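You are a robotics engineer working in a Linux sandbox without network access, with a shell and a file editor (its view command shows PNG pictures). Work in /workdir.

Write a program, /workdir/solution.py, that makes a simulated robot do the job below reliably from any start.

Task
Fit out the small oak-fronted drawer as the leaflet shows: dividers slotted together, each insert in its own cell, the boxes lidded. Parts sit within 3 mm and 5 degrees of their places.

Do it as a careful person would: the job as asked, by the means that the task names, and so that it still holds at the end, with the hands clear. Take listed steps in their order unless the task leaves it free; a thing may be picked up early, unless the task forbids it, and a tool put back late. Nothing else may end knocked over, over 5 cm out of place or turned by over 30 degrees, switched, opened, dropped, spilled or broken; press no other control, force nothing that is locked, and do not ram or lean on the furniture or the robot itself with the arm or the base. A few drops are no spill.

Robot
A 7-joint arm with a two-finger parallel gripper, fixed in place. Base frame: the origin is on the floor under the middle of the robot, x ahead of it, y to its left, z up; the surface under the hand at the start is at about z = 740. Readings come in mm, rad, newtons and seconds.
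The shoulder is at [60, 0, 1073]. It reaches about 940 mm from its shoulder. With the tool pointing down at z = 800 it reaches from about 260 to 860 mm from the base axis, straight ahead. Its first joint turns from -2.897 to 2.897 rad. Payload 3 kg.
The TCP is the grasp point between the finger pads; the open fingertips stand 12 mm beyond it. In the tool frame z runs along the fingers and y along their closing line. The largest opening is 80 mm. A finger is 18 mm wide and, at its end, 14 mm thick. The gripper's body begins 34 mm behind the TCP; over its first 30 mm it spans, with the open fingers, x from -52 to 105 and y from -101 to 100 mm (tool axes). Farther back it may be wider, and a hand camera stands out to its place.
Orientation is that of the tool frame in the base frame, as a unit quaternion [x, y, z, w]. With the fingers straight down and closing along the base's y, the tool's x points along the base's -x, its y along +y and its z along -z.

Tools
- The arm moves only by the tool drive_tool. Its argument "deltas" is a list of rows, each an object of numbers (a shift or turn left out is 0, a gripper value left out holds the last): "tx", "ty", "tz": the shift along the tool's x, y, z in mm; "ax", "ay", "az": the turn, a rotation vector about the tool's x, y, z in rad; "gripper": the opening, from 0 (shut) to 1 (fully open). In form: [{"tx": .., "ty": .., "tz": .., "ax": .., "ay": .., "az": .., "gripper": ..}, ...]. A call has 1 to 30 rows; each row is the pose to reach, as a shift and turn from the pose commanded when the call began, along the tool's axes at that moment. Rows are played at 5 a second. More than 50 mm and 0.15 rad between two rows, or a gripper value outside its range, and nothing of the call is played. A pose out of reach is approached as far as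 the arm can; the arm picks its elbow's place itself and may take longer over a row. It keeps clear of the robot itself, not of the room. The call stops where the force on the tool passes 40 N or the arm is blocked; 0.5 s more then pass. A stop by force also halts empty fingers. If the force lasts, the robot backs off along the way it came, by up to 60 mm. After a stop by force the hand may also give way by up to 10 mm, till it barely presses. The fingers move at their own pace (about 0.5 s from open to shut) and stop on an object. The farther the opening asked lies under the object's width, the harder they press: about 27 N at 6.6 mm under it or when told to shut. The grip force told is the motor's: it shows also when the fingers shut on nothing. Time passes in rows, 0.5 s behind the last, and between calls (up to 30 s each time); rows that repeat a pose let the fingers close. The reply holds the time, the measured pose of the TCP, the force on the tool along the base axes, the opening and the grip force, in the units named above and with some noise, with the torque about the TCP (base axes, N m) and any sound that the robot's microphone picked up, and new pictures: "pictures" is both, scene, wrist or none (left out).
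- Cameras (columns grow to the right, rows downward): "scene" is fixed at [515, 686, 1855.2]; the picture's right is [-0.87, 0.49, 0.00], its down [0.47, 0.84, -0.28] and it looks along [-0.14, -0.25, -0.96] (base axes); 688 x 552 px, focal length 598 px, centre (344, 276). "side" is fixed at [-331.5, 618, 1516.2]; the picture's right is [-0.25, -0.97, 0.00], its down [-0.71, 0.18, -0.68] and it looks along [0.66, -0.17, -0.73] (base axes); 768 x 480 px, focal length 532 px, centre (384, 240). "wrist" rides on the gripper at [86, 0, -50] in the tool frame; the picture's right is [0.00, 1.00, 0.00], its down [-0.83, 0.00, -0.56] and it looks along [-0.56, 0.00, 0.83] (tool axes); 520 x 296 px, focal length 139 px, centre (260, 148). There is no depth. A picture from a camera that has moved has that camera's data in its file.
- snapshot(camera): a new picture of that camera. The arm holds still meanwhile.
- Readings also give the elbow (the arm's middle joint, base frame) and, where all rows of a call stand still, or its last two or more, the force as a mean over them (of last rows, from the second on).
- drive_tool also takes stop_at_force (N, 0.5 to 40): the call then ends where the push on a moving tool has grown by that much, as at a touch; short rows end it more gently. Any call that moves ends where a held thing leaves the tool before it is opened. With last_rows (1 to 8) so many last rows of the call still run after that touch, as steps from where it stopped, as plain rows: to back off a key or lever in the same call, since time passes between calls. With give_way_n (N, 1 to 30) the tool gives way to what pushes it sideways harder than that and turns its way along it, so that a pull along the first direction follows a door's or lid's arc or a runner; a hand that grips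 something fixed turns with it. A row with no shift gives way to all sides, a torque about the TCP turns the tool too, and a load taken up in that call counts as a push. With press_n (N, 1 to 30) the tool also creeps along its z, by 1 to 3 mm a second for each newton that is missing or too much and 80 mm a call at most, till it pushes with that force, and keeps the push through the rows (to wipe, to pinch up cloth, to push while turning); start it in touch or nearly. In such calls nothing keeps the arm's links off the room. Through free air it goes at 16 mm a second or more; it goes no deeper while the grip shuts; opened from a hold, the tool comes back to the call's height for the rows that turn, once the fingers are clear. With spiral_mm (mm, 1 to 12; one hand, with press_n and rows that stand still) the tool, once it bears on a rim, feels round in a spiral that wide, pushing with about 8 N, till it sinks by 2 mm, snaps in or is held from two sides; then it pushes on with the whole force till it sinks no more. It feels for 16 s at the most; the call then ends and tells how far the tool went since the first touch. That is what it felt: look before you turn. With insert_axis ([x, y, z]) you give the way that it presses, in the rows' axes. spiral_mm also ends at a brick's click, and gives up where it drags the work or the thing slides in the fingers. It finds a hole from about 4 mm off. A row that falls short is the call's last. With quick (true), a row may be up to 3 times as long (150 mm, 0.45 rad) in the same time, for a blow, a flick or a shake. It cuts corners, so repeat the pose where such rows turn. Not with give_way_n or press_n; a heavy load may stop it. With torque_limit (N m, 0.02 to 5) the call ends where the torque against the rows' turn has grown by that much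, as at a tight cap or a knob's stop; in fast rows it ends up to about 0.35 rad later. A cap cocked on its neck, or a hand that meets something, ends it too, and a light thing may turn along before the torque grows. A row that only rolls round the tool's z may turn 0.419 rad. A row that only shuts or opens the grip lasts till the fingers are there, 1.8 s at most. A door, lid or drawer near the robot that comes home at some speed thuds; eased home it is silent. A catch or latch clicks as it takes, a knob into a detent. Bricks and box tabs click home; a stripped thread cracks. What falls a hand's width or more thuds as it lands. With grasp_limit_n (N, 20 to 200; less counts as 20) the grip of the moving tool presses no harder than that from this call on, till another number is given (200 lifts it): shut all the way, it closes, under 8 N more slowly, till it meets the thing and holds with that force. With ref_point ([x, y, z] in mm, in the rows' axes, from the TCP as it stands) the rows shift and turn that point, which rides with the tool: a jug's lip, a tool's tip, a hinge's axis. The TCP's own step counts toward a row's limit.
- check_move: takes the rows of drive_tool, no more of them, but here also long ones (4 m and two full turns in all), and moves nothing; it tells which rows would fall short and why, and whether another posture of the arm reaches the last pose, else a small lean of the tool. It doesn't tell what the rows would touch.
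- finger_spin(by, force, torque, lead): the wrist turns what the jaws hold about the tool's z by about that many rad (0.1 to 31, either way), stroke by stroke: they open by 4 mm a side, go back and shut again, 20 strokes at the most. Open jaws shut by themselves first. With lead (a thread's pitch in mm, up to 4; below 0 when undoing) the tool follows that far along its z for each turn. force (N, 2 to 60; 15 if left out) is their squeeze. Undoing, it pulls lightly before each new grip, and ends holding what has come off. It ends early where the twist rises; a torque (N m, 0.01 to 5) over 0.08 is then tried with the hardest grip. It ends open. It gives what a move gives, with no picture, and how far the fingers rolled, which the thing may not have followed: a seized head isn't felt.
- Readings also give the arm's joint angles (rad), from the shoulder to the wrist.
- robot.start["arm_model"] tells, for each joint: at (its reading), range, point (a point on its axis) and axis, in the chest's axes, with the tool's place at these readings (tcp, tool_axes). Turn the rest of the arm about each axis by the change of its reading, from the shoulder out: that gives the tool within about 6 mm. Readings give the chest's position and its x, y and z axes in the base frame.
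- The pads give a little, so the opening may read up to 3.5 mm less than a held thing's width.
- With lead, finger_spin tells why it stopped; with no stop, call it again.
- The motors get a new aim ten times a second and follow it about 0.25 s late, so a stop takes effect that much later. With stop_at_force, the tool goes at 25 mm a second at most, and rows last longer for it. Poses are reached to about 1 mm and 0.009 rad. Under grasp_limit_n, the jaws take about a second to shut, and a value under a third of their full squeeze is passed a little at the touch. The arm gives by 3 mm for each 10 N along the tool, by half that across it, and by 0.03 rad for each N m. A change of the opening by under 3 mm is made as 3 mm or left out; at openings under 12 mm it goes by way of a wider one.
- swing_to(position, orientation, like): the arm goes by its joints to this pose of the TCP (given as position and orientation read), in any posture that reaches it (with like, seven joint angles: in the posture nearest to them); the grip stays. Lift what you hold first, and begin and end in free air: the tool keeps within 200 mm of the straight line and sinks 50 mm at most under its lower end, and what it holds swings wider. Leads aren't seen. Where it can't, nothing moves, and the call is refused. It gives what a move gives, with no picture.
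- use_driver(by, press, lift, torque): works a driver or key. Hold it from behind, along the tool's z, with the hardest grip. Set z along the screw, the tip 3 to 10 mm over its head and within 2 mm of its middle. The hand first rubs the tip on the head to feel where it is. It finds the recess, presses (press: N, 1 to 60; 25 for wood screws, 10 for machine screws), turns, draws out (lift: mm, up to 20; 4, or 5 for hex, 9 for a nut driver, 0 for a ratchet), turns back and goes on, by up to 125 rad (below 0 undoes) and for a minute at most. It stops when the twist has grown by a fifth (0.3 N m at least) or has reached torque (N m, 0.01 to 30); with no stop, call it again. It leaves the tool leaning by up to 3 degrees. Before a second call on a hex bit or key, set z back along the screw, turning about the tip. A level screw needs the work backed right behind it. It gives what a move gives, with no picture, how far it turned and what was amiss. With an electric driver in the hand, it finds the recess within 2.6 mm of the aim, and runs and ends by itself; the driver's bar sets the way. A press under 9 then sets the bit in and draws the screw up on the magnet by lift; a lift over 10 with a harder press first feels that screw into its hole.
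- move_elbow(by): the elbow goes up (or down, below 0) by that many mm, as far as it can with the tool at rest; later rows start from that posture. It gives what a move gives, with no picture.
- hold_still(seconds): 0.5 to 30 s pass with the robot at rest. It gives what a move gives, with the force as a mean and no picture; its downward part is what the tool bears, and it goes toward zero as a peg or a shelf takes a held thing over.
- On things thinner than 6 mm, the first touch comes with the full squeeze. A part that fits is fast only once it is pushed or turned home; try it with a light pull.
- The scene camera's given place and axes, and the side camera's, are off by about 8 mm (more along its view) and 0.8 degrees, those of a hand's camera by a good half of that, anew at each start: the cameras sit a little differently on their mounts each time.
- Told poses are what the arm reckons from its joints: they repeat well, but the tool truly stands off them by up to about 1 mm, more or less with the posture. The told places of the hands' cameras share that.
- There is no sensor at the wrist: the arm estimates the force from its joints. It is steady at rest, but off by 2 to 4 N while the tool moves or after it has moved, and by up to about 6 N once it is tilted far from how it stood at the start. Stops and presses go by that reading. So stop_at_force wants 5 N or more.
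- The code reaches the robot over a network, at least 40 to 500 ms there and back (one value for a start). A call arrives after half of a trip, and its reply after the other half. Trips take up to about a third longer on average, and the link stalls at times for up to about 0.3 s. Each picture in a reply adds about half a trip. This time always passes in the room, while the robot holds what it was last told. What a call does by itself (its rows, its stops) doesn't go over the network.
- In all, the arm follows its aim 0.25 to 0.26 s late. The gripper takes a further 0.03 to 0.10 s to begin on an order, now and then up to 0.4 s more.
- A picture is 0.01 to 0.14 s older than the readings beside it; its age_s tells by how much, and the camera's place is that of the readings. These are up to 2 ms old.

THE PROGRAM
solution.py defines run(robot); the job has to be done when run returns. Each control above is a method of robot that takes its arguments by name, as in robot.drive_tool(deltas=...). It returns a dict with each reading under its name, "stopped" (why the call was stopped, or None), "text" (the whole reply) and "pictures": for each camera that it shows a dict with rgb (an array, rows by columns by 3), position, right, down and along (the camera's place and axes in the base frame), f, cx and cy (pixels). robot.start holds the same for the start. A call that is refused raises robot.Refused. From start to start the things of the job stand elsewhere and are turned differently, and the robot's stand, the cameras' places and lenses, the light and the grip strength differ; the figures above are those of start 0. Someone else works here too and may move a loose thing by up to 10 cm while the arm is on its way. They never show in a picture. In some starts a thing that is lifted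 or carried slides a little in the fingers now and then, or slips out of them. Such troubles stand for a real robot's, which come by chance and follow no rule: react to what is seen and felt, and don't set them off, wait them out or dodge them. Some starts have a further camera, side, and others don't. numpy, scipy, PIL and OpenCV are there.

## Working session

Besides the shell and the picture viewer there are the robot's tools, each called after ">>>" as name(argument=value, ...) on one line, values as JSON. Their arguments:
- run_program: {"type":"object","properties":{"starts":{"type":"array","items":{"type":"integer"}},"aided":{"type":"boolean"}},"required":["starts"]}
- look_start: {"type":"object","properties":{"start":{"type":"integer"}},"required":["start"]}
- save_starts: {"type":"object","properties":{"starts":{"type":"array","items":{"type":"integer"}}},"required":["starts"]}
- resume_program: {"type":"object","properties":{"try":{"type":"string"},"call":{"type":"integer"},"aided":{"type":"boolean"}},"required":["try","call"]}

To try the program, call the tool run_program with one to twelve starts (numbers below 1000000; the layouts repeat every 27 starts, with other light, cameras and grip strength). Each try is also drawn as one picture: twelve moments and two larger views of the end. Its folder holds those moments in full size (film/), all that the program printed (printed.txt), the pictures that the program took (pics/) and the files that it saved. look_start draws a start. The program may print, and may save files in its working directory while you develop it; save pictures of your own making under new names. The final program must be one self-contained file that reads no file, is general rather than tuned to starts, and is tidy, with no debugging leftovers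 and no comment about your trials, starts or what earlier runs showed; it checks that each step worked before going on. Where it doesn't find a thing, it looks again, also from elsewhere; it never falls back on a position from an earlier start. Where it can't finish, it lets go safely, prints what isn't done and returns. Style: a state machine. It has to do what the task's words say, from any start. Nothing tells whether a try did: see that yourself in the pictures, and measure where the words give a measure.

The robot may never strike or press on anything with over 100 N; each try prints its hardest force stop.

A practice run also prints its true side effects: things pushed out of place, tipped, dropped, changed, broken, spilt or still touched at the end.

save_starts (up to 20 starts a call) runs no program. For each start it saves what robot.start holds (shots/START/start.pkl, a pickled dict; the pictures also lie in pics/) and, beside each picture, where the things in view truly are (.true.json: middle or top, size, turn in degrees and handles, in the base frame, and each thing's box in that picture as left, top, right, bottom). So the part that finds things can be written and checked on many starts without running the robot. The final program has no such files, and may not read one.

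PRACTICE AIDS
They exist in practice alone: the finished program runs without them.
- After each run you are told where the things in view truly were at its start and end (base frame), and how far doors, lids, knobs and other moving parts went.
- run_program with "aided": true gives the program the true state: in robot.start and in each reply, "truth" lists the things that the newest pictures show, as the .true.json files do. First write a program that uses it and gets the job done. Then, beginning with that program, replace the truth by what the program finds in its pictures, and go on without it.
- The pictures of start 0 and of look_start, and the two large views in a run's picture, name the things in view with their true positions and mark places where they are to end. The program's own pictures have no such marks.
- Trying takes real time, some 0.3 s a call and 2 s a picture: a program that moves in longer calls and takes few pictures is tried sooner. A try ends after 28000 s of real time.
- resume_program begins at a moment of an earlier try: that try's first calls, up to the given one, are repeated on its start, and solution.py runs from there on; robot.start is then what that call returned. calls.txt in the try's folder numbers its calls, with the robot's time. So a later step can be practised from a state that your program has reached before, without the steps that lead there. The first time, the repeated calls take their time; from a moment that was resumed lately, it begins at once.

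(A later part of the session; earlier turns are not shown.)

```bash
cd /workdir && cat src/40_find.py
```

```text
# ------------------------------------------------------------------ finding

# Ranges of lightness, log(red / green) and log(blue / green), each against the table's.
COLOURS = {
    "walnut": ((-1.4, -0.25), (0.01, 0.22), (-0.2, 0.16)),
    "hollow": ((-4.0, -0.9), (0.0, 0.6), (-0.5, 0.16)),
    "cherry": ((-4.0, 0.1), (0.28, 2.0), (-2.0, 0.2)),
    "black": ((-2.0, -0.4), (-0.25, -0.04), (0.11, 0.35)),
    "steel": ((-4.0, 1.0), (-0.25, -0.03), (0.11, 0.35)),
    "paper": ((-0.3, 1.0), (-0.25, -0.02), (0.06, 0.35)),
    "brass": ((-1.5, 1.0), (-0.2, 0.4), (-2.0, -0.2)),
    "pine": ((-0.15, 1.0), (-0.18, 0.1), (-0.25, 0.08)),
}


def tones(logs):
    return np.stack([logs.mean(-1), logs[..., 0] - logs[..., 1], logs[..., 2] - logs[..., 1]], -1)


def logs_at(view, points):
    return view.sample(view.project(points)[0][:, None], view.logs)[:, 0]


def table_colour(view, scene):
    """The table's colour in a view, taken from around the drawer (the first body of the scene)."""
    if view.table_colour is None:
        grid = np.stack(np.meshgrid(np.arange(-480, 560, 15), np.arange(-170, 400, 15), [0]), -1).reshape(-1, 3)
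        points = place(scene[0].pose, grid)
        points = points[view.sees(points, scene)]
        nearest = np.argsort(np.linalg.norm(points - view.pose[:3, 3], axis=1))[:900]
        found = tones(logs_at(view, points[nearest])) if len(points) else np.zeros((1, 3))
        view.table_colour = np.median(found[found[:, 0] >= np.percentile(found[:, 0], 30)], 0)
    return view.table_colour


def shows(colour, logs, table):
    """How well pixels agree with a colour, from 0 to 1."""
    found = tones(logs) - table
    excess = (found - np.clip(found, *np.transpose(COLOURS[colour]))) / (0.12, 0.03, 0.04)
    return np.exp(-0.5 * (excess ** 2).sum(-1))


def colour_match(body, views, scene):
    """How well the pictures show the body's colours where it is believed to be, from 0 to 1."""
    others = [body] + [other for other in scene if other is not body]
    shares = []
    for colour, spots in body.shape.spots.items():
        points, matches = place(body.pose, spots), []
        for view in views:
            seen = points[view.sees(points, others)]
            if len(seen):
                matches.extend(shows(colour, logs_at(view, seen), table_colour(view, scene)))
        shares.append((np.sum(matches) + 0.25) / (len(matches) + 0.5))
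    return float(np.mean(shares)) if shares else 1.0


def edge_map(logs):
    """An image's edges, as complex numbers of twice the direction across them."""
    slope = (cv2.Scharr(logs, -1, 1, 0) + 1j * cv2.Scharr(logs, -1, 0, 1)) / 16
    tensor = (slope ** 2).mean(2)
    return tensor / (np.abs(tensor) + 0.15 ** 2)


def edge_field(views, scene, grid):
    """The pictures' edges laid onto a level grid."""
    total, weights = 0, 0
    for view in views:
        coarse = grid[1::3, 1::3]
        points = coarse.reshape(-1, 3)
        weight = view.sees(points, scene) * (300 / np.linalg.norm(points - view.pose[:3, 3], axis=1)) ** 3
        weight = cv2.resize(weight.reshape(coarse.shape[:2]), grid.shape[1::-1])
        total = total + weight * edge_map(view.sample(view.project(grid)[0], view.logs))
        weights = weights + weight
    return total / (weights + 0.05 * weights.max() + 1e-9)


def candidates(shape, views, scene, centre, radius, foot, cell, count):
    """The poses at which the shape's outline fits the pictures best, within radius of a centre."""
    outline = shape.edges[(np.abs(shape.edges[:, 2] - shape.level) < 0.1) & (np.abs(shape.edges[:, 5]) < 0.1)]
    size = np.linalg.norm(outline[:, :2], axis=1).max()
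    ticks = np.arange(-radius - size, radius + size, cell)
    grid = np.stack(np.meshgrid(centre[0] + ticks, centre[1] + ticks, [foot + shape.level]), -1)[:, :, 0]
    field = edge_field(views, scene, grid)
    planes = [cv2.GaussianBlur(part.astype(np.float32), (0, 0), 0.6) for part in (field.real, field.imag)]
    half = int(size / cell) + 2
    yaws = np.arange(0, shape.period, np.degrees(1.2 * cell / size)) if shape.period else np.zeros(1)
    top, top_yaw = np.full(field.shape, -1.0, np.float32), np.zeros(field.shape)
    for yaw in yaws[yaws < 180]:
        turned = turn("z", yaw)
        column, row = (place(turned, outline[:, :3])[:, :2] / cell + half + 0.5).astype(int).T
        along = place(turned, outline[:, 3:6]) @ (1, 1j, 0)
        kernel = np.zeros((2 * half + 1,) * 2, complex)
        np.add.at(kernel, (row, column), -along ** 2 * outline[:, 9] / outline[:, 9].sum())
        score = sum(cv2.filter2D(plane, -1, part.astype(np.float32), borderType=cv2.BORDER_CONSTANT)
                    for plane, part in zip(planes, (kernel.real, kernel.imag)))
        top_yaw[score > top] = yaw
        top = np.maximum(top, score)
    peaks = np.argwhere((top >= cv2.dilate(top, np.ones((3, 3)))) & (top > 0.05))
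    peaks = peaks[np.argsort(-top[tuple(peaks.T)])[:count]]
    return [flat(*grid[row, column, :2], foot, top_yaw[row, column] + flip)
            for row, column in peaks for flip in ((0, 180) if shape.period > 180 else (0,))]


def likeness(body, views, scene, reach=1.5):
    """How well the pictures bear out the body, by its edges and its colours."""
    seen = [Edges(view, body, scene).measure(reach) for view in views]
    return support(seen) * colour_match(body, views, scene)


def refine(body, views, scene, sigma=ON_TABLE, reaches=(4, 2.5, 1.5), loose=True):
    """Fits a body's pose, letting each camera be off a little. Returns its likeness."""
    told = [view.pose for view in views]
    slack = [Freedom([view], view.slack) for view in views if loose]
    seen = fit(views, [body], [Freedom([body], sigma)] + slack, scene, reaches)
    score = support(seen) * colour_match(body, views, scene)
    for view, pose in zip(views, told):
        view.pose = pose
    return score


def overlaps(a, b):
    """Whether two bodies would take up the same room, or one would pass for a wall of the drawer."""
    least = 4 if DRAWER in (a.shape, b.shape) else -2
    for one, other in ((a, b), (b, a)):
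        for points, limit in ((one.shape.hull[::3], least), (one.shape.boxes.reshape(-1, 3, 2).mean(2), least + 4)):
            if box_distance(place(inverse(other.pose) @ one.pose, points), other.shape.boxes).min() < limit:
                return True
    return False


def find(shape, views, scene, centre, radius, wanted=1, foot=TABLE, cell=3.0, count=60, enough=0.45):
    """Up to `wanted` bodies of a shape that stand near a centre, clear of the scene, the best first."""
    twins = [other for other in scene if other.shape.level == shape.level]
    sideways = (0, -3.5, 3.5) if "divider" in shape.kind else (0,)  # a thin outline may match by one side alone
    ranked = []
    for pose in candidates(shape, views, scene, centre, radius, foot, cell, count):
        guesses = [Body(shape, pose @ shift(y=y)) for y in sideways]
        if not any(overlaps(guesses[0], other) for other in twins):
            for body in guesses:
                body.score = likeness(body, views, scene, reach=3)
            ranked.append(max(guesses, key=lambda body: body.score))
    ranked.sort(key=lambda body: -body.score)
    for body in ranked[:4 + 4 * wanted]:
        body.score = refine(body, views, scene)
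    found = []
    for body in sorted(ranked[:4 + 4 * wanted], key=lambda body: -body.score):
        if body.score > enough and not any(overlaps(body, other) for other in [*scene, *found]):
            found.append(body)
    return found[:wanted]


def find_mount(views, drawer):
    """The worst view's support, the camera's pose on its mount and the drawer's pose, by views from all round."""
    def attempt(ahead):
        mount, body = shift(z=ahead), Body(DRAWER, drawer.pose)
        for view in views:
            view.pose = view.told @ mount
        for reaches, slack in (((12, 8, 6, 4, 3), []), ((4, 2.5, 1.5, 1.5), views)):
            free = Freedom(views, MOUNT_SLACK)
            seen = fit(views, [body], [free, Freedom([body], ON_TABLE)]
                       + [Freedom([view], CAMERA_SLACK) for view in slack], reaches=reaches)
            mount = mount @ from_step(free.step * free.sigma)
        return min(support([edges]) for edges in seen), mount, body.pose

    return best(map(attempt, (0, -8, 8, -16, 16)))


def best_fit(shape, views, scene, guesses, sigma):
    """The score and the pose of the best fit of a shape from any of the guessed poses."""
    def attempt(guess):
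        body = Body(shape, guess)
        edges = support(fit(views, [body], [Freedom([body], sigma, shift(*shape.middle))], scene))
        return (edges + 0.2) * (colour_match(body, views, scene) + 0.2) / 1.44, body.pose

    return best(map(attempt, guesses))


class Traces:
    """What a view shows of things that are not in the scene: their edges, and where a shape's colours are."""

    def __init__(self, view, scene, shape):
        self.view, known = view, np.zeros(view.rgb.shape[:2], np.uint8)
        for body in scene:
            edges = Edges(view, body, scene)
            ends = edges.found[:, None] + 5 * edges.along[:, None] * [[-1], [1]]
            cv2.polylines(known, list(ends.round().astype(np.int32)), False, 1, 3)
        pixels = np.stack(np.meshgrid(*map(np.arange, known.shape[::-1])), -1).reshape(-1, 2)
        rays = place(view.pose, 200 * np.c_[(pixels - view.centre) / view.focal, np.ones(len(pixels))])
        clear = view.sees(rays).reshape(known.shape)
        self.edges = edge_map(view.logs) * clear * (known == 0)
        colours = [shows(colour, view.logs, table_colour(view, scene)) for colour in shape.spots]
        self.colours = np.where(clear, np.max(colours, 0), 0.5).astype(np.float32)

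    def rate(self, edges, spots, poses, blur):
        """For each pose, how much of the edges lies near the view's, and how many spots have the right colour."""
        view, poses = self.view, (inverse(self.view.pose) @ poses).astype(np.float32)
        field = cv2.GaussianBlur(np.dstack([self.edges.real, self.edges.imag]).astype(np.float32), (0, 0), blur)
        field = field.view(np.complex64)[..., 0] * np.float32(np.hypot(1, blur))
        field /= np.maximum(np.abs(field), 1)

        def look_up(image, points):
            x, y, z = (poses[:, :3, :3] @ points.T.astype(np.float32) + poses[:, :3, 3:]).transpose(1, 0, 2)
            rays = (x + 1j * y) / np.maximum(z, 20)
            column = np.clip(rays.real * view.focal + view.centre[0] + 0.5, 0, image.shape[1] - 1).astype(int)
            row = np.clip(rays.imag * view.focal + view.centre[1] + 0.5, 0, image.shape[0] - 1).astype(int)
            return image[row, column], rays

        across, rays = look_up(field, edges[:, :3])
        x, y, z = (poses[:, :3, :3] @ edges[:, 3:6].T.astype(np.float32)).transpose(1, 0, 2)
        along = (x + 1j * y - rays * z) ** 2
        agreement = -(across * along.conj()).real / (np.abs(along) + 0.05)
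        return agreement.mean(1), look_up(self.colours, spots)[0].mean(1)


def tumbled(shape, views, scene, lost, radius):
    """Likely poses of a part that has fallen from a pose, and may lie any way up within about a radius."""
    random, middle = np.random.default_rng(0), shape.middle
    traces = [Traces(view, scene, shape) for view in views]
    edges = shape.edges[random.choice(len(shape.edges), 60, p=shape.edges[:, 9] / shape.edges[:, 9].sum())]
    edges[:, :3] -= middle
    spots = random.permutation(np.vstack(list(shape.spots.values())))[:16] - middle
    hull = corners(shape.boxes) - middle
    size = np.hypot(np.roll(np.abs(hull).max(0), 1), np.roll(np.abs(hull).max(0), 2))

    def scattered(poses, count, shifts, angles):
        poses = np.repeat(poses, count, 0)
        steps = random.normal(size=(len(poses), 6)) * random.uniform(0, 1.6, (len(poses), 1))
        poses[:, :3, 3] += steps[:, :3] * shifts
        poses[:, :3, :3] = poses[:, :3, :3] @ Rotation.from_euler("xyz", steps[:, 3:] * angles).as_matrix()
        return poses

    def feet(poses):
        return (poses[:, 2, :3] @ hull.T).min(1) + poses[:, 2, 3]

    def rated(poses, blur):
        def part(poses):
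            lines, colours = np.mean([trace.rate(edges, spots, poses, blur) for trace in traces], 0)
            return lines * (colours + 0.3) - np.maximum(TABLE - 3 - feet(poses), 0) / 100

        return np.concatenate([part(poses[k:k + 20000]) for k in range(0, len(poses), 20000)])

    start = flat(*place(lost, middle), heading(lost[:3, 0]))
    poses = scattered(start[None], 200000, (radius, radius, 0), np.minimum(1600 / size ** 1.8, 1.5) * (1, 0.8, 1.6))
    poses[:, 2, 3] += TABLE + np.maximum(random.uniform(-30, 90, len(poses)), 0) - feet(poses)
    scores = rated(poses, 4)
    for keep, blur, step in ((500, 4, 7), (300, 3, 5), (200, 2, 4), (150, 1.5, 3), (100, 1, 2), (100, 1, 1)):
        brood = scattered(poses[np.argsort(-scores)[:keep]], 60, step, 1.5 * step / size)
        marks = rated(brood, blur).reshape(keep, -1)
        poses, scores = brood.reshape(keep, -1, 4, 4)[np.arange(keep), marks.argmax(1)], marks.max(1)
    found = []
    for pose in poses[np.argsort(-scores)]:
        if all(gap_to(pose, other) > 12 for other in found):
            found.append(pose)
    flips = [turn(axis, angle) for axis, angle in zip("xxxyy", (90, 180, 270, 90, 270))]
    found = found[:8] + [pose @ flip for pose in found[:2] for flip in flips]
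    return [pose @ shift(*-middle) for pose in found]


# Ways in which a part can move between two fingers: along them, downward, and round their closing line.
SLIDES = np.array(list(itertools.product(np.arange(-5, 5.1, 0.25), [0], np.arange(-9, 2.1, 0.5),
                                         [0], np.arange(-0.1, 0.101, 0.005), [0])))


def grip_pivot(held):
    """The grasp point in a held part's frame, with y along the closing line and z up."""
    tcp = inverse(held)
    return flat(*tcp[:3, 3], heading(tcp[:3, 1]) - 90)


def pose_in_hand(shape, held, views, twirl):
    """A part's pose in the tool frame by views: near `held`, unless it has clearly slid or turned."""
    views, body, pivot = [view.from_hand() for view in views], Body(shape, held), grip_pivot(held)
    size = np.linalg.norm(SLIDES * (1, 0, 1, 0, 100, 0), axis=1)
    for _ in range(2):
        seen = fit(views, [body], [Freedom([body], (0.2, 0.7, 0.2, 0.005, 0.002, twirl), pivot)])
        votes = sum(edges.votes(body.pose @ pivot, SLIDES) for edges in seen)
        worth = votes / (sum(len(edges.points) for edges in seen) + 1) - 0.02 * np.minimum(size, 1) ** 2 - size / 1000
        body.pose = body.pose @ pivot @ from_step(SLIDES[worth.argmax()]) @ inverse(pivot)
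    seen = fit(views, [body], [Freedom([body], (0.3, 0.5, 0.3, 0.004, 0.002, twirl), pivot)], reaches=(2, 1.5))
    dbg("in hand", len(views), worth.max(), to_step(inverse(held @ pivot) @ body.pose @ pivot) * MRAD)  #DEV
    show("hand", views[-1], seen)  #DEV
    return body.pose


def divider_in_hand(shape, held, views):
    """A divider's pose in the tool frame, and how far it has tipped there (rad), by the width of its top.

    The camera looks along the divider, and so cannot tell a tip from a slide: the pose leaves out both.
    """
    top = shape.only((shape.edges[:, 2] == shape.level) & (np.abs(shape.edges[:, 3]) == 1))
    views, pivot = [view.from_hand() for view in views], grip_pivot(held)

    def attempt(tip):
        body = Body(top, held @ pivot @ turn("y", tip) @ inverse(pivot))
        seen = fit(views, [body], [Freedom([body], (0, 0.5, 0, 0.002, 0.02, 0.006), pivot)])
        score = sum((edges.weights(1.0) / edges.density).sum() for edges in seen) / len(views) - abs(tip) / 4
        return score, body.pose, seen

    score, pose, seen = best(map(attempt, (0, -3, 3, -7, 7, -12, 12)))
    step = to_step(inverse(held @ pivot) @ pose @ pivot)
    dbg("in hand", len(views), score, step * MRAD)  #DEV
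    show("hand", views[-1], seen)  #DEV
    tip = to_step(inverse(held) @ pose)[4]
    return held @ pivot @ from_step(step * (0, 1, 0, 1, 0, 1) * (abs(tip) < 0.05)) @ inverse(pivot), tip
```

```bash
cd /workdir && cat src/50_arm.py src/60_plan.py
```

```text
# ---------------------------------------------------------------------- arm

SHOULDER = np.array([60.0, 0.0, 1073.0])
STEP_KEYS = ("tx", "ty", "tz", "ax", "ay", "az")


def hand_pose(point, yaw, tilt=0.0):
    """Fingers down at a point. The camera looks toward yaw; tilt leans the fingers that way."""
    return flat(*point, yaw) @ turn("y", 180 - tilt)


def hand_yaw(pose):
    """The hand's yaw, unwrapped to where the last joint has it."""
    low = heading(pose[:3, 3] - SHOULDER) - 135
    return (heading(pose[:3, 1]) - 90 - low) % 360 + low


def way_out(pose):
    """The steepest way up from a pose along which the pads slide past what is between them."""
    up = (0, 0, 1) - pose[2, 1] * pose[:3, 1]
    return up / np.linalg.norm(up)


def wrist_turn(pose):
    """How far the last joint is turned from where the camera looks away from the shoulder, in degrees."""
    reaching_out = lean(pose) < 128 and pose[:2, 2] @ (pose[:3, 3] - SHOULDER)[:2] > 0
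    return (heading(place(inverse(pose), SHOULDER - (0, 0, 1500 * reaching_out))) + 135) % 360 - 135


def reach_margin(pose):
    """How many mm or degrees the arm has to spare at a pose, with its elbow up. Below 0 it falls short."""
    x, y, z = place(inverse(pose), SHOULDER)
    stretch = np.hypot(np.hypot(x, y) - 88, z + 207)
    hub = (place(pose, (0, 0, -207)) - SHOULDER)[:2]
    inward = -pose[:2, 2] @ hub / np.linalg.norm(hub)
    return min(715 - stretch, np.linalg.norm(hub) - 255, wrist_turn(pose) + 105, 200 - wrist_turn(pose),
               4 * (lean(pose) - 105), 200 * (0.75 - inward))


def between(a, b, step=40.0):
    """Poses from a (left out) to b, turning the way that the last joint allows."""
    yaws = hand_yaw(a), hand_yaw(b)
    tips = [to_step(turn("z", -yaw) @ pose @ turn("y", 180))[3:] for yaw, pose in zip(yaws, (a, b))]
    angle = np.hypot(np.radians(yaws[1] - yaws[0]), np.linalg.norm(tips[1] - tips[0]))
    count = int(np.ceil(max(gap_to(a, b) / step, angle / 0.125, 1)))
    return [flat(*(a[:3, 3] * (1 - k) + b[:3, 3] * k), yaws[0] * (1 - k) + yaws[1] * k)
            @ from_step(np.r_[0, 0, 0, tips[0] * (1 - k) + tips[1] * k]) @ turn("y", 180)
            for k in np.arange(1, count + 1) / count]


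class Arm:
    """The robot's tools in terms of poses in the base frame."""

    def __init__(self, robot):
        self.robot = robot
        self.mount = None  # from the wrist camera's told pose to its true one, once that is known
        self.camera_samples = []
        self.read(robot.start)

    def read(self, reply):
        self.reply = reply
        self.pose = frame(reply["position"], Rotation.from_quat(reply["orientation"]).as_matrix())
        self.gap = reply["finger_gap"]
        self.force = np.array(reply["contact_force"], float)
        self.stopped = reply["stopped"]

    def play(self, poses, opening=None, **options):
        """Plays poses as rows, reckoned from where the hand is. False if the call was stopped."""
        for first in range(0, len(poses), 30):
            rows = [dict(zip(STEP_KEYS, map(float, to_step(inverse(self.pose) @ pose))))
                    for pose in poses[first:first + 30]]
            if opening is not None:
                for row in rows:
                    row["gripper"] = float(np.clip(opening / 80, 0, 1))
            self.read(self.robot.drive_tool(deltas=rows, **options))
            if self.stopped:
                return False
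        return True

    def move(self, *targets, step=40.0, **options):
        """Goes through the targets in straight lines. False if the last was not reached."""
        poses = [self.pose]
        for target in targets:
            poses += between(poses[-1], target, step)
        played = self.play(poses[1:] + poses[-1:], **options)
        return played and np.linalg.norm(to_step(inverse(self.pose) @ targets[-1]) * (1, 1, 1, 100, 100, 100)) < 6

    def raise_elbow(self):
        """Brings the elbow back over the line from the shoulder to the wrist, where it has drifted off."""
        hub = place(self.pose, (0, 0, -207)) - SHOULDER
        aside = place(turn("z", -heading(hub)), np.subtract(self.reply["elbow"], SHOULDER))[1]
        if abs(aside) > 90:
            self.read(self.robot.move_elbow(by=80))
            dbg("elbow", aside, place(turn("z", -heading(hub)), np.subtract(self.reply["elbow"], SHOULDER))[1], self.reply["joint angles"])  #DEV

    def grip(self, opening):
        self.play([self.pose] * 3, opening=opening)

    def view(self, camera="wrist"):
        """A view of the newest picture, or of a new one."""
        if camera not in self.reply["pictures"]:
            self.reply = dict(self.reply, pictures=self.robot.snapshot(camera=camera)["pictures"])
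        picture = self.reply["pictures"][camera]
        if camera != "wrist":
            return View(picture)
        view = View(picture, self.mount)
        self.camera_samples.append(to_step(inverse(self.pose) @ view.told))
        view.hand_in_camera = inverse(from_step(np.mean(self.camera_samples, 0)) @ inverse(view.told) @ view.pose)
        view.riders = [(np.eye(4), grown(hand_boxes(self.gap)[:7], [2] * 6 + [0]))]
        return view


# ----------------------------------------------------------------- planning

CARRY_HEIGHT = TABLE + 112  # of the lowest point: above the oak front and the cups


class Slot:
    """Where a part belongs, in the drawer's frame."""

    def __init__(self, kind, x, y, yaw=0, foot=FLOOR):
        self.kind, self.pose, self.part, self.tries = kind, flat(x, y, foot, yaw), None, 0

    def __str__(self):
        return f"{self.kind} at ({self.pose[0, 3]:.0f}, {self.pose[1, 3]:.0f})"


def leaflet_steps():
    """The leaflet's steps, in their order."""
    def cell(column, row):
        return (column - 1.5) * PITCH, (row - 1) * PITCH

    boxes = [cell(2, 0), cell(3, 1), cell(1, 1)]
    return ([Slot("long divider", 0, y) for y in (-PITCH / 2, PITCH / 2)]
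            + [Slot("short divider", x, 0, 90) for x in (PITCH, 0, -PITCH)]
            + [Slot("box", *xy) for xy in boxes]
            + [Slot("lid", *xy, foot=FLOOR + 50) for xy in boxes]
            + [Slot("stand", *cell(0, 0)), Slot("block", *cell(1, 2)), Slot("block", *cell(2, 2))]
            + [Slot("cup", *cell(0, 2)), Slot("cup", *cell(3, 2))])


class Grip(NamedTuple):
    height: float  # of the grasp point over the part's foot
    width: float
    yaw_step: float
    offset: float = 0.0  # toward the camera, which then sees a divider's end or notch
    aside: float = 0.0  # along the closing line, to pinch a wall
    roll: float = 0.0  # of the open fingers against the part, which tips up as they shut
    hinge: float = 0.0  # the height about which it tips
    leeway: float = 0.0  # how far off its middle the part may be held to reach it
    drop: float = 3.0  # the most that it may be let go above its seat; below 0 the grip is not for seating it
    face: float = 0.0  # 90 or -90 for a divider that lies on that face, and is taken by its edges

    def hand(self, yaw, tilt, nearer, shut=False):
        """The hand in the part's frame."""
        height = self.height + 12 * np.cos(np.radians(tilt)) + 9 * np.sin(np.radians(abs(tilt))) - 12
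        base = shift(z=DIVIDER_HEIGHT / 2 * (self.face != 0)) @ turn("x", self.face) @ turn("z", yaw)
        return (base @ shift(0, self.aside, self.hinge) @ turn("x", 0 if shut else -self.roll)
                @ hand_pose((-self.offset - nearer, 0, height - abs(nearer) / 4 - self.hinge), 0, tilt))

    def opening(self, side):
        """The opening that leaves so much room on each side of the part."""
        return self.width + 2 * (side + (self.height - self.hinge) * abs(np.sin(np.radians(self.roll))))


def divider_grips(drop):
    offsets = (14, -45, 45, -75, 75)
    return ([Grip(37 if roll else 33, 6, 180, offset, roll=roll, drop=drop if offset == 14 else -1)
             for offset in offsets for roll in (0, -14, 14, -26, 26)]
            + [Grip(10, DIVIDER_HEIGHT, 180, offset, face=face, drop=-1) for offset in offsets for face in (-90, 90)])


GRIPS = {"long divider": divider_grips(27), "short divider": divider_grips(21),
         "box": [Grip(54, 58, 90, leeway=16)] + [Grip(52, 3.5, 90, aside=27.25 * side, roll=roll * side, hinge=52)
                                                 for side in (-1, 1) for roll in (0, 12, 24)],
         "lid": [Grip(26, 16, 15)], "block": [Grip(60, 14, 15)], "stand": [Grip(60, 15, 15)],
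         "cup": [Grip(75, 58, 15, leeway=4)]}
TILTS = (0, -10, 10, -20, 20, -30, 30, -38, 38, -46, -60)


class Plan(NamedTuple):
    part: Body
    grip: Grip
    take: np.ndarray  # the open hand in the part's frame
    hold: np.ndarray  # and the shut hand
    opening: float
    twist: float  # of the part against its goal, by its symmetry
    cost: float
    spot: np.ndarray = None  # where to set the part down, if it cannot go to its seat at once


def clearance(hand, gap, points, limit=30.0):
    """How far the hand stays from the table and from points of other things, up to a limit."""
    boxes = hand_boxes(gap)
    local = place(inverse(hand), points)
    local = local[(np.abs(local - (30, 0, -139)) < np.add((85, 104, 151), limit)).all(1)]
    room = box_distance(local, boxes).min() if len(local) else limit
    return min(room, limit, place(hand, corners(boxes))[:, 2].min() - TABLE + 4)


def hull_of(bodies):
    return np.vstack([np.zeros((0, 3))] + [place(body.pose, body.shape.hull) for body in bodies])


def approach_room(hand, gap, points):
    """The clearance along the way in to a pose."""
    return min(clearance(shift(*way * way_out(hand)) @ hand, gap, points, 14.0) for way in (0, 15, 35, 70, 115))


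def least_drop(hand, grip, points, most):
    """How far above a pose the hand has to stop to keep clear as it lets go. None if that is too far."""
    return next((drop for drop in np.arange(0, most + 0.1, 1.5)
                 if approach_room(shift(z=drop) @ hand, grip.width + 8, points) >= 1.5), None)


def strain(hand):
    """A cost that grows toward the limits of the arm, and is infinite beyond them."""
    margin = min(reach_margin(hand), reach_margin(shift(*100 * way_out(hand)) @ hand))
    return np.inf if margin < 0 else max(20 - margin, 0) / 5 + abs(wrist_turn(hand) - 40) / 100


def grasps(part, barred):
    """Ways to hold a part, as (cost, grip, open hand, shut hand), the cheapest first."""
    options = []
    for grip in GRIPS[part.kind]:
        for yaw, tilt in itertools.product(np.arange(0, 360, grip.yaw_step), TILTS):
            for nearer in {0, grip.leeway * np.sign(tilt)}:
                take = grip.hand(yaw, tilt, nearer)
                hand = part.pose @ take
                if hand[2, 2] > -0.25:
                    continue
                tried = sum(gap_to(hand, other) < 6 and np.allclose(hand[:3, :3], other[:3, :3], atol=0.1)
                            for other in barred)
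                oddness = (abs(tilt) + abs(grip.roll) + abs(nearer) + 2 * abs(grip.aside) + abs(grip.offset) / 4
                           + max(125 - lean(hand), 0) * 2) / 8
                options.append((strain(hand) + oddness + 5 * tried, grip, take, grip.hand(yaw, tilt, nearer, True)))
    return sorted((option for option in options if option[0] < np.inf), key=lambda option: option[0])


def plan_move(part, goal, others, barred=(), seating=True):
    """The best way to take a part and set it at a goal, clear of the others. None if there is none.

    Barred hand poses have failed before, and are taken only for want of better ones.
    """
    around, own = hull_of(others), hull_of([part])
    plan = None
    for cost, grip, take, hold in grasps(part, barred):
        if plan and cost >= plan.cost:
            break
        if seating and grip.drop < 0:
            continue
        room, opening = max((min(approach_room(part.pose @ take, grip.opening(side), around),
                                 approach_room(part.pose @ take, grip.opening(side), own) + 6,
                                 side + 3), grip.opening(side)) for side in (11, 6, 4))
        if room < 1.5 or box_distance(place(inverse(hold), part.shape.hull), hand_boxes(80)[6:]).min() < 0:
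            continue
        cost += (14 - room) / 2.5 + 3 * max(4 - room, 0)
        for twist in part.shape.twists:
            hand = goal @ turn("z", twist) @ hold
            total, limit = cost + strain(hand), plan.cost if plan else np.inf
            drop = least_drop(hand, grip, around, grip.drop if seating else 0) if total < limit else None
            if drop is not None and total + drop / 3 < limit:
                plan = Plan(part, grip, take, hold, opening, twist, total + drop / 3, None if seating else goal)
    return plan


def free_spots(part, others):
    """Free places in easy reach, the nearest first. They lie between things on the table, and so on it."""
    standing = hull_of([part, *others])
    outline = cv2.convexHull(standing[standing[:, 2] < TABLE + 10, :2].astype(np.float32))
    around, spots = hull_of(others)[:, :2], []
    for step in itertools.product(np.arange(-420, 421, 30.0), repeat=2):
        point = part.pose[:2, 3] + step
        if (np.hypot(*step) > 60 and 400 < np.linalg.norm(point - SHOULDER[:2]) < 780
                and cv2.pointPolygonTest(outline, point.tolist(), False) > 0
                and gap_to(others[0].pose, flat(*point, TABLE, 0)) > 200
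                and np.linalg.norm(around - point, axis=1).min() > 56):
            spots.append(flat(*point, TABLE, heading(part.pose[:3, 0])))
    return sorted(spots, key=lambda spot: gap_to(spot, part.pose))


def plan_aside(part, wanted, goal, scene, barred, home):
    """A way to set a part down elsewhere, after which the wanted part can go to its goal. None if there is none."""
    others = [body for body in scene if body is not part]
    for spot in ([home] * part.fallen + free_spots(part, others))[:25]:
        plan = plan_move(part, spot, others, barred, seating=False)
        moved = Body(part.shape, spot)
        after = (moved, goal, others) if part is wanted else (
            wanted, goal, [body for body in [*others, moved] if body is not wanted])
        if plan and plan_move(*after):
            return plan
    return None


def plan_righting(divider, goal, scene, barred, home):
    """A way to get a fallen divider into its rack, or else flat onto the oak front. None if there is none.

    There its top edge juts out, so that a finger can get under it.
    """
    others = [body for body in scene if body is not divider]
    plan = plan_move(divider, home, others, barred, seating=False)
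    if plan:
        return plan
    options = []
    for x in (0, -50, 50, -90, 90):
        spot = scene[0].pose @ shift(x, OAK_MIDDLE + 16, OAK_TOP + 3) @ turn("x", 90)
        laid = Body(divider.shape, spot)
        plan = plan_move(divider, spot, others, barred, seating=False)
        after = plan and (plan_move(laid, goal, others, barred) or plan_move(laid, home, others, barred, False))
        if after:
            options.append((-plan.cost - after.cost - 10 * (after.spot is not None) - abs(x) / 50, plan))
    return best(options)[1] if options else None


def plan_step(kind, goal, loose, scene, barred, homes):
    """The next move toward a goal: straight there, or else a part or its neighbour to a better place.

    A fallen part comes first. Homes are free places to stand a part of each kind.
    """
    for fallen in (True, False):
        parts = [body for body in loose if body.kind == kind and body.fallen == fallen]
        plans = [plan_move(part, goal, [body for body in scene if body is not part], barred) for part in parts]
        if any(plans):
            return min(filter(None, plans), key=lambda plan: plan.cost + gap_to(plan.part.pose, goal) / 500)
        pairs = [(body, part) for part in parts for body in loose
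                 if "divider" not in body.kind and gap_to(body.pose, part.pose) < 200]
        pairs.sort(key=lambda pair: gap_to(pair[0].pose, pair[1].pose))
        plans = itertools.chain(
            (plan_righting(part, goal, scene, barred, homes[kind]) for part in parts if fallen and "divider" in kind),
            (plan_aside(body, part, goal, scene, barred, homes.get(body.kind)) for body, part in pairs))
        plan = next(filter(None, plans), None)
        if plan:
            return plan
    return None


def look_poses(point, distance, yaws, tilts):
    """Hand poses in reach from which the wrist camera looks at a point."""
    for tilt, yaw in itertools.product(tilts, yaws):
        hand = hand_pose(point, heading(point - SHOULDER) + yaw, tilt) @ shift(-86, 0, 50)
        hand = hand @ shift(0.56 * distance, 0, -0.83 * distance)
        if reach_margin(hand) > 10:
            yield hand
```

```bash
cd /workdir && sed -n 1,330p src/70_job.py
```

```text
# ---------------------------------------------------------------------- job

# Rounds of looks for loose parts: x and y in the drawer's frame, distance, and yaw against the bearing.
SURVEYS = (((0, 60, 330, 0), (-300, 0, 260, 0), (270, -70, 330, 0), (300, 200, 330, 0), (480, 20, 330, 0)),
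           ((-300, -30, 260, 70), (0, -150, 330, 0), (60, 170, 330, 80), (350, 330, 330, -50)),
           ((450, -80, 330, 80), (280, 60, 330, 100), (-300, 200, 330, 0), (-480, 0, 330, 0)))
# Places round the seat to look at a held part from, in mm toward the camera and sideways.
HOVERS = ((35, 0), (-70, 0), (-40, 0), (0, 45), (0, -45), (20, 0))
# How a part is set off its computed place, along and across, each time that it has caught on its way in.
NUDGES = ((0, 0), (0, 0), (0, 0.7), (0, -0.7), (0.7, 0), (-0.7, 0), (0.8, 0.8), (-0.8, -0.8))
HOVER = CARRY_HEIGHT - TABLE - WALL_TOP
FITTED = spread(2, 3, 3, 3)  # of a part that may lie in any way
TRIES = 8


class Stuck(Exception):
    """The job cannot go on."""


class Job:
    """A state machine: each state is a method that returns the next state."""

    def __init__(self, robot):
        self.arm = Arm(robot)
        self.slots = leaflet_steps()
        self.fixed, self.loose = [], []  # the drawer and the leaflet; parts not yet in place
        self.slot = self.part = self.plan = None
        self.held = None  # the part's pose in the tool frame while it is in the fingers
        self.origin = None  # the poses of the part and the hand where it was taken
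        self.homes = {}  # for each kind, the last place on the table or in the rack that a part was taken from
        self.lost = None  # a part that has to be searched for, where it was last known to be
        self.bias = np.eye(4)  # from the arm's reckoning to what the camera shows at the drawer
        self.restarts = 0
        self.barred = []  # hand poses at which a grasp has failed
        self.catches = 0  # how often the held part has caught on its way in
        self.levelled = False  # whether the held divider has been levelled since then
        self.felt = False  # whether the part was felt to reach its seat

    def run(self):
        state = self.find_drawer
        while state:
            dbg("STATE", state.__name__, self.arm.reply["t"], "call", len(getattr(self.arm.robot, "log", [0])) - 1)  #DEV
            try:
                state = state()
            except (Stuck, self.arm.robot.Refused) as trouble:
                print("Cannot go on:", trouble)
                state = {self.give_up: self.finish, self.finish: None}.get(state, self.give_up)
        left = [str(slot) for slot in self.slots if not slot.part]
        print("Not done: " + "; ".join(left) if left else "The drawer is fitted out.")

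    # ---- what is known

    @property
    def drawer(self):
        return self.fixed[0]

    @property
    def placed(self):
        return [slot.part for slot in self.slots if slot.part]

    @property
    def scene(self):
        return self.fixed + self.placed + self.loose

    def others(self, part):
        return [body for body in self.scene if body is not part]

    def missing(self, kind):
        return sum(slot.kind == kind for slot in self.slots) - sum(body.kind == kind for body in self.scene)

    def holding(self):
        width = self.plan.grip.width
        return max(width - 4, 1.2) < self.arm.gap < width + 2.5

    def box_under(self, slot):
        """The slot of the box that a lid's slot lies on. None for other slots."""
        boxes = [other for other in self.slots if other.kind == "box" and slot.kind == "lid"]
        return min(boxes, key=lambda other: gap_to(other.pose, slot.pose), default=None)

    def seat_of(self, slot):
        """Where a slot's part is to stand: on its box, or midway between its cell's sides as they are."""
        seat = self.drawer.pose @ slot.pose
        if slot.kind == "lid":
            box = self.box_under(slot).part
            yaw = (heading(box.pose[:3, 0]) - heading(seat[:3, 0]) + 45) % 90 - 45
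            return flat(*box.pose[:2, 3], seat[2, 3], heading(seat[:3, 0]) + yaw)
        for side in self.slots:
            if side.part and "divider" in side.kind and "divider" not in slot.kind:
                across = place(inverse(side.pose), slot.pose[:3, 3])[1]
                if abs(across) < PITCH:
                    there = place(inverse(side.part.pose), seat[:3, 3] + (0, 0, DIVIDER_HEIGHT))[1]
                    seat = shift(*side.part.pose[:3, 1] * (1, 1, 0) * (np.copysign(across, there) - there) / 2) @ seat
        return seat

    def hand_over_seat(self, height, along=0.0, across=0.0):
        """The hand's pose that has the held part over its seat, its foot at a height over the drawer's walls."""
        seat = self.seat_of(self.slot) @ turn("z", self.plan.twist)
        over = shift(z=TABLE + WALL_TOP + height - seat[2, 3]) @ seat @ shift(along, across)
        return inverse(self.bias) @ over @ inverse(self.held)

    # ---- moving

    def room(self, poses):
        """How far the hand and its load stay from the leaflet and from the arm's limits, up to 20 mm."""
        board = hull_of(self.fixed[1:])
        rooms = [min(clearance(pose, 80, board, 20.0), 20 + 3 * reach_margin(pose)) for pose in poses]
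        if self.held is not None and len(board):
            rooms += [box_distance(place(inverse(pose @ self.held), board), self.part.shape.boxes).min()
                      for pose in poses]
        return min(rooms)

    def travel(self, target, **options):
        """Goes up, across and down to a pose, around the leaflet. False if it did not get there."""
        arm, load = self.arm, corners(hand_boxes(80))
        if self.held is not None:
            load = np.vstack([load, place(self.held, corners(self.part.shape.boxes))])

        def raised(pose):
            return shift(z=max(CARRY_HEIGHT - place(pose, load)[:, 2].min(), 0)) @ pose

        def drawn_in(pose, radius):
            out = (pose[:3, 3] - SHOULDER) * (1, 1, 0)
            return shift(*out * min(radius / np.linalg.norm(out) - 1, 0)) @ pose

        def room(route):
            return self.room([pose for a, b in zip(route, route[1:]) for pose in between(a, b)])

        start, end = raised(arm.pose), raised(target)
        routes = [[start, end]] + [[start, drawn_in(start, r), drawn_in(end, r), end] for r in (700, 600, 500, 400)]
        route = next((route for route in routes if room(route) >= 20), None) or max(routes, key=room)
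        if room(route) < 20 or len(route) > 2: dbg("route", len(route), room(route))  #DEV
        return arm.move(*route, target, **options)

    def feel(self, way, force, step=5.0, pushes=4):
        """Goes a straight way, unless something bears the hand first. Returns how much of it is left."""
        arm, left = self.arm, np.linalg.norm(way)
        goal, along = arm.pose[:3, 3] + way, way / max(left, 1e-6)
        for _ in range(pushes):
            before, steps = left, np.linspace(0, left, 2 + int(left / step))[1:]
            arrived = arm.play([shift(*k * along) @ arm.pose for k in (*steps, left)], stop_at_force=force)
            left = (goal - arm.pose[:3, 3]) @ along
            if not arrived: dbg("lower", left, arm.force, arm.stopped[:40])  #DEV
            if arrived or not 2.5 < left < before - 1.5:
                break
        return left

    def lower(self, height, force, **options):
        return self.feel(np.array((0, 0, min(height - self.arm.pose[2, 3], -0.1))), force, **options)

    def settle(self, target):
        """Repeats a pose until the held part's lower corners are truly over where that pose has them."""
        arm, points = self.arm, corners(self.part.shape.boxes)
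        points = place(self.held, points[points[:, 2] < 0.1])
        for k in range(12):
            error = np.abs((place(arm.pose, points) - place(target, points)) @ self.drawer.pose[:3, :2]).max()
            if error < 0.35 + 0.04 * k or not arm.move(target):
                break
        dbg("settle", k, error)  #DEV

    def rise(self):
        """Takes the empty hand up out of the way, and opens it."""
        self.held = None
        self.arm.move(shift(*45 * way_out(self.arm.pose)) @ self.arm.pose, step=15)
        self.arm.move(shift(z=30) @ self.arm.pose, opening=80, pictures="wrist")

    def let_go(self):
        self.arm.grip(max(self.arm.gap + 9, 14))
        self.rise()

    # ---- looking

    def look_at(self, point, distance, yaws=(0, 40, -40, 90), tilts=(-25, -12, 0, 12, 30)):
        """A wrist view of a point of the base frame, from a clear pose. None if there is no such pose."""
        points = hull_of(self.scene)
        for hand in look_poses(point, distance, yaws, tilts):
            if clearance(hand, 80, points) >= 25 and self.travel(hand, opening=80, pictures="wrist"):
                return self.arm.view()
        return None

    def follow_drawer(self, view):
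        """Keeps up with the drawer and all that is in it, should it have been pushed."""
        drawer, before = self.drawer, self.drawer.pose
        score = refine(drawer, [view], self.others(self.part), spread(3, 0, 0, 1), (6, 4, 2.5, 1.5), loose=False)
        if score < 0.4:
            found = find(DRAWER, [view], [], before[:3, 3], 130, cell=4, count=6, enough=score + 0.1)
            drawer.pose = found[0].pose if found else drawer.pose if score > 0.25 else before
        move, drawer.pose = drawer.pose @ inverse(before), before
        points = place(before, corners(DRAWER.boxes))
        if np.abs(place(move, points) - points).max() > 2:
            dbg("DRAWER MOVED", score, to_step(inverse(before) @ move @ before) * MRAD)  #DEV
            for body in [drawer, *self.placed]:
                body.pose = move @ body.pose

    def sight(self, views, boxes=()):
        """Corrects the poses of views on the drawer, fitting the dividers and the given boxes along."""
        self.follow_drawer(views[-1])
        reckoned, dividers = views[-1].pose, [body for body in self.placed if "divider" in body.kind]
        freedoms = ([Freedom([view], spread(1.2, 1.2, 0.25, 0.25)) for view in views]
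                    + [Freedom([body], (0.3, 0.4, 0.1, 0.008, 0, 0.003)) for body in dividers]
                    + [Freedom([body], spread(0.8, 0, 0, 1.2)) for body in boxes])
        seen = fit(views, [self.drawer, *dividers, *boxes], freedoms, self.others(self.part))
        self.bias = views[-1].pose @ inverse(reckoned)
        dbg("sight", support(seen), *[(f.step * f.sigma * MRAD).round(1) for f in freedoms[:len(views)] + freedoms[len(views) + len(dividers):]])  #DEV
        for view in views[-2:-1]: show("sight", view, seen)  #DEV

    def look_in_hand(self, views):
        """Measures how the part sits in the fingers. Returns how far a divider has tipped there, in rad."""
        shape, tip = self.part.shape, 0.0
        if "divider" in shape.kind:
            self.held, tip = divider_in_hand(shape, self.held, views)
        else:
            twirl = 0.03 if self.plan.grip.yaw_step < shape.period else 0.005
            self.held = pose_in_hand(shape, self.held, views, twirl)
        for view in views:
            view.riders = view.riders + [(self.held, grown(shape.boxes, 1.5))]
        return tip

    def sits(self, slot, part, views, guesses=()):
        """Whether views show a part in its seat, not above it or at another guess. Sets its pose and score."""
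        seat, scene, shape = self.seat_of(slot), self.others(part), part.shape
        if slot.kind == "lid":
            shape = shape.only(shape.edges[:, 2] >= shape.level)
        home = best_fit(shape, views, scene, [seat], spread(1, 0.4, 0, 1.5))
        other = best_fit(shape, views, scene, [shift(z=z) @ seat for z in (0, 5, 14, 25)] + [*guesses], FITTED)
        points = corners(shape.boxes)
        off = max(np.abs(place(other[1], points) - place(seat, points))[:, 2].max(), gap_to(other[1], seat) / 2)
        margin = 0.03 if not self.felt else 0.08 if slot.kind == "lid" else 0.2
        seated = other[0] < home[0] + margin or off < 3.5
        part.score, part.pose = home if seated else other
        dbg("sits", slot, len(views), seated, home[0], to_step(inverse(seat) @ home[1])[[0, 1, 2, 5]] * [1, 1, 1, 1e3], other[0], off, (to_step(inverse(seat) @ other[1]) * MRAD).round(1))  #DEV
        for view in views[:4] if guesses else views[-1:]: show("sits", view, [Edges(view, part, scene).measure(1.5)])  #DEV
        return seated

    def gather(self, views, enough):
        """Adds the missing parts that views show well enough to the loose ones."""
        middle = place(self.drawer.pose, (50, 50, 0))
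        for kind, shape in SHAPES.items():
            if self.missing(kind):
                foot, cell = (TABLE + RACK, 2.5) if "divider" in kind else (TABLE, 3.0)
                self.loose += find(shape, views, self.scene, middle, 600, self.missing(kind), foot, cell, enough=enough)

    # ---- states

    def find_drawer(self):
        """Finds the drawer in any picture, then makes sure of it from above."""
        arm = self.arm
        for bearing in (None, 0, 60, -60, 110):
            if bearing is not None:
                self.travel(hand_pose(place(turn("z", bearing), (450, 0, TABLE + 320)), bearing), pictures="both")
            found = [body for camera in list(arm.reply["pictures"])
                     for body in find(DRAWER, [arm.view(camera)], [], (300, 0), 900, cell=6, count=6, enough=0.3)]
            if found:
                centre = max(found, key=lambda body: body.score).pose[:3, 3]
                view = self.look_at(centre, 400)
                self.fixed = find(DRAWER, [view], [], centre, 120, cell=4, count=6, enough=0.3) if view else []
            if self.fixed:
                return self.find_leaflet
        raise Stuck("the drawer was not found")

    def find_leaflet(self):
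        """Finds the leaflet's board, which the hand has to keep clear of."""
        behind, views = place(self.drawer.pose, (0, 200, 0)), [self.arm.view()]
        for yaw in (0, 50, -50, None):
            self.fixed[1:] = find(LEAFLET, views, self.fixed[:1], behind, 220, cell=5)
            if self.fixed[1:] or yaw is None:
                break
            views += filter(None, [self.look_at(behind, 450, [yaw])])
        dbg("fixed", len(views), [(b.kind, round(b.score, 2), to_step(b.pose)[[0, 1, 5]]) for b in self.fixed])  #DEV
        return self.calibrate

    def calibrate(self):
        """Finds how the wrist camera sits on its mount, from views of the drawer from all round."""
        arm = self.arm
        views = [self.look_at(place(self.drawer.pose, (x, 0, 35)), 190, (yaw, yaw + 20, yaw - 20), (-12, 0, 12))
                 for x, yaw in ((60, -70), (-90, 10), (90, 10), (-60, 90), (0, 165))]
        views = [view for view in views if view]
        if len(views) < 3:
            raise Stuck("the drawer cannot be seen from enough sides")
        score, arm.mount, self.drawer.pose = find_mount(views, self.drawer)
        dbg("mount", len(views), to_step(arm.mount) * MRAD, [round(score, 2)], to_step(self.drawer.pose) * MRAD)  #DEV
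        if score > 0.45:
            return self.survey
        self.restarts, self.fixed, arm.mount = self.restarts + 1, [], None
        if self.restarts == 3:
            raise Stuck("the drawer does not look as expected")
        return self.find_drawer

    def survey(self):
        """Finds all parts that are not in place, looking from more places while any is missing."""
        self.loose, views = [body for body in self.loose if body.fallen], []
        for looks in SURVEYS:
            for x, y, distance, yaw in looks:
                point = place(self.drawer.pose, (x, y, 0))
                views += filter(None, [self.look_at(point, distance, (yaw, yaw + 40, yaw - 40))])
            if not views:
                continue
            self.follow_drawer(views[0])
            behind = place(self.drawer.pose, (0, 200, 0))
            self.fixed[1:] = find(LEAFLET, views, self.fixed[:1], behind, 220, cell=5) or self.fixed[1:]
            self.gather(views, 0.55)
            self.gather(views, 0.22)
            dbg("survey", len(views), [(b.kind[:2], round(b.score, 2), *b.pose[:2, 3].round()) for b in self.loose])  #DEV
            for body in [body for body in self.loose if body.score <= 0.55 and not body.fallen]:
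                close = list(filter(None, [self.look_at(body.pose[:3, 3], 210)]))
                views += close
                if close and (score := refine(body, close, self.scene)) < 0.35:
                    self.loose.remove(body)
                dbg("doubt", body.kind, body.score, close and score)  #DEV
            if not any(self.missing(kind) for kind in SHAPES):
                break
        return self.choose

    def choose(self):
        """Takes up the leaflet's next step, with the part that is easiest to get."""
        self.slot = next((slot for slot in self.slots if not slot.part), None)
        if not self.slot:
            return self.inspect
        self.slot.tries += 1
        if self.slot.tries > TRIES:
            raise Stuck(f"the {self.slot} was not found, reached or got in, in {TRIES} tries")
        self.arm.raise_elbow()
        self.plan = plan_step(self.slot.kind, self.seat_of(self.slot), self.loose, self.scene, self.barred, self.homes)
        if not self.plan:
            dbg("NO PLAN", self.slot)  #DEV
            return self.search if self.lost and self.slot.tries % 2 else self.survey
        self.part = self.plan.part
        dbg("plan", self.slot, self.part.pose[:3, 3], "FALLEN" * bool(self.part.fallen), "ASIDE" * (self.plan.spot is not None), [round(float(v), 1) for v in self.plan[4:7]], "lean", 180 - lean(self.part.pose @ self.plan.take), self.plan.grip[3:6], self.plan.grip.face, "margin", reach_margin(self.part.pose @ self.plan.take))  #DEV
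        return self.approach

    def approach(self):
```

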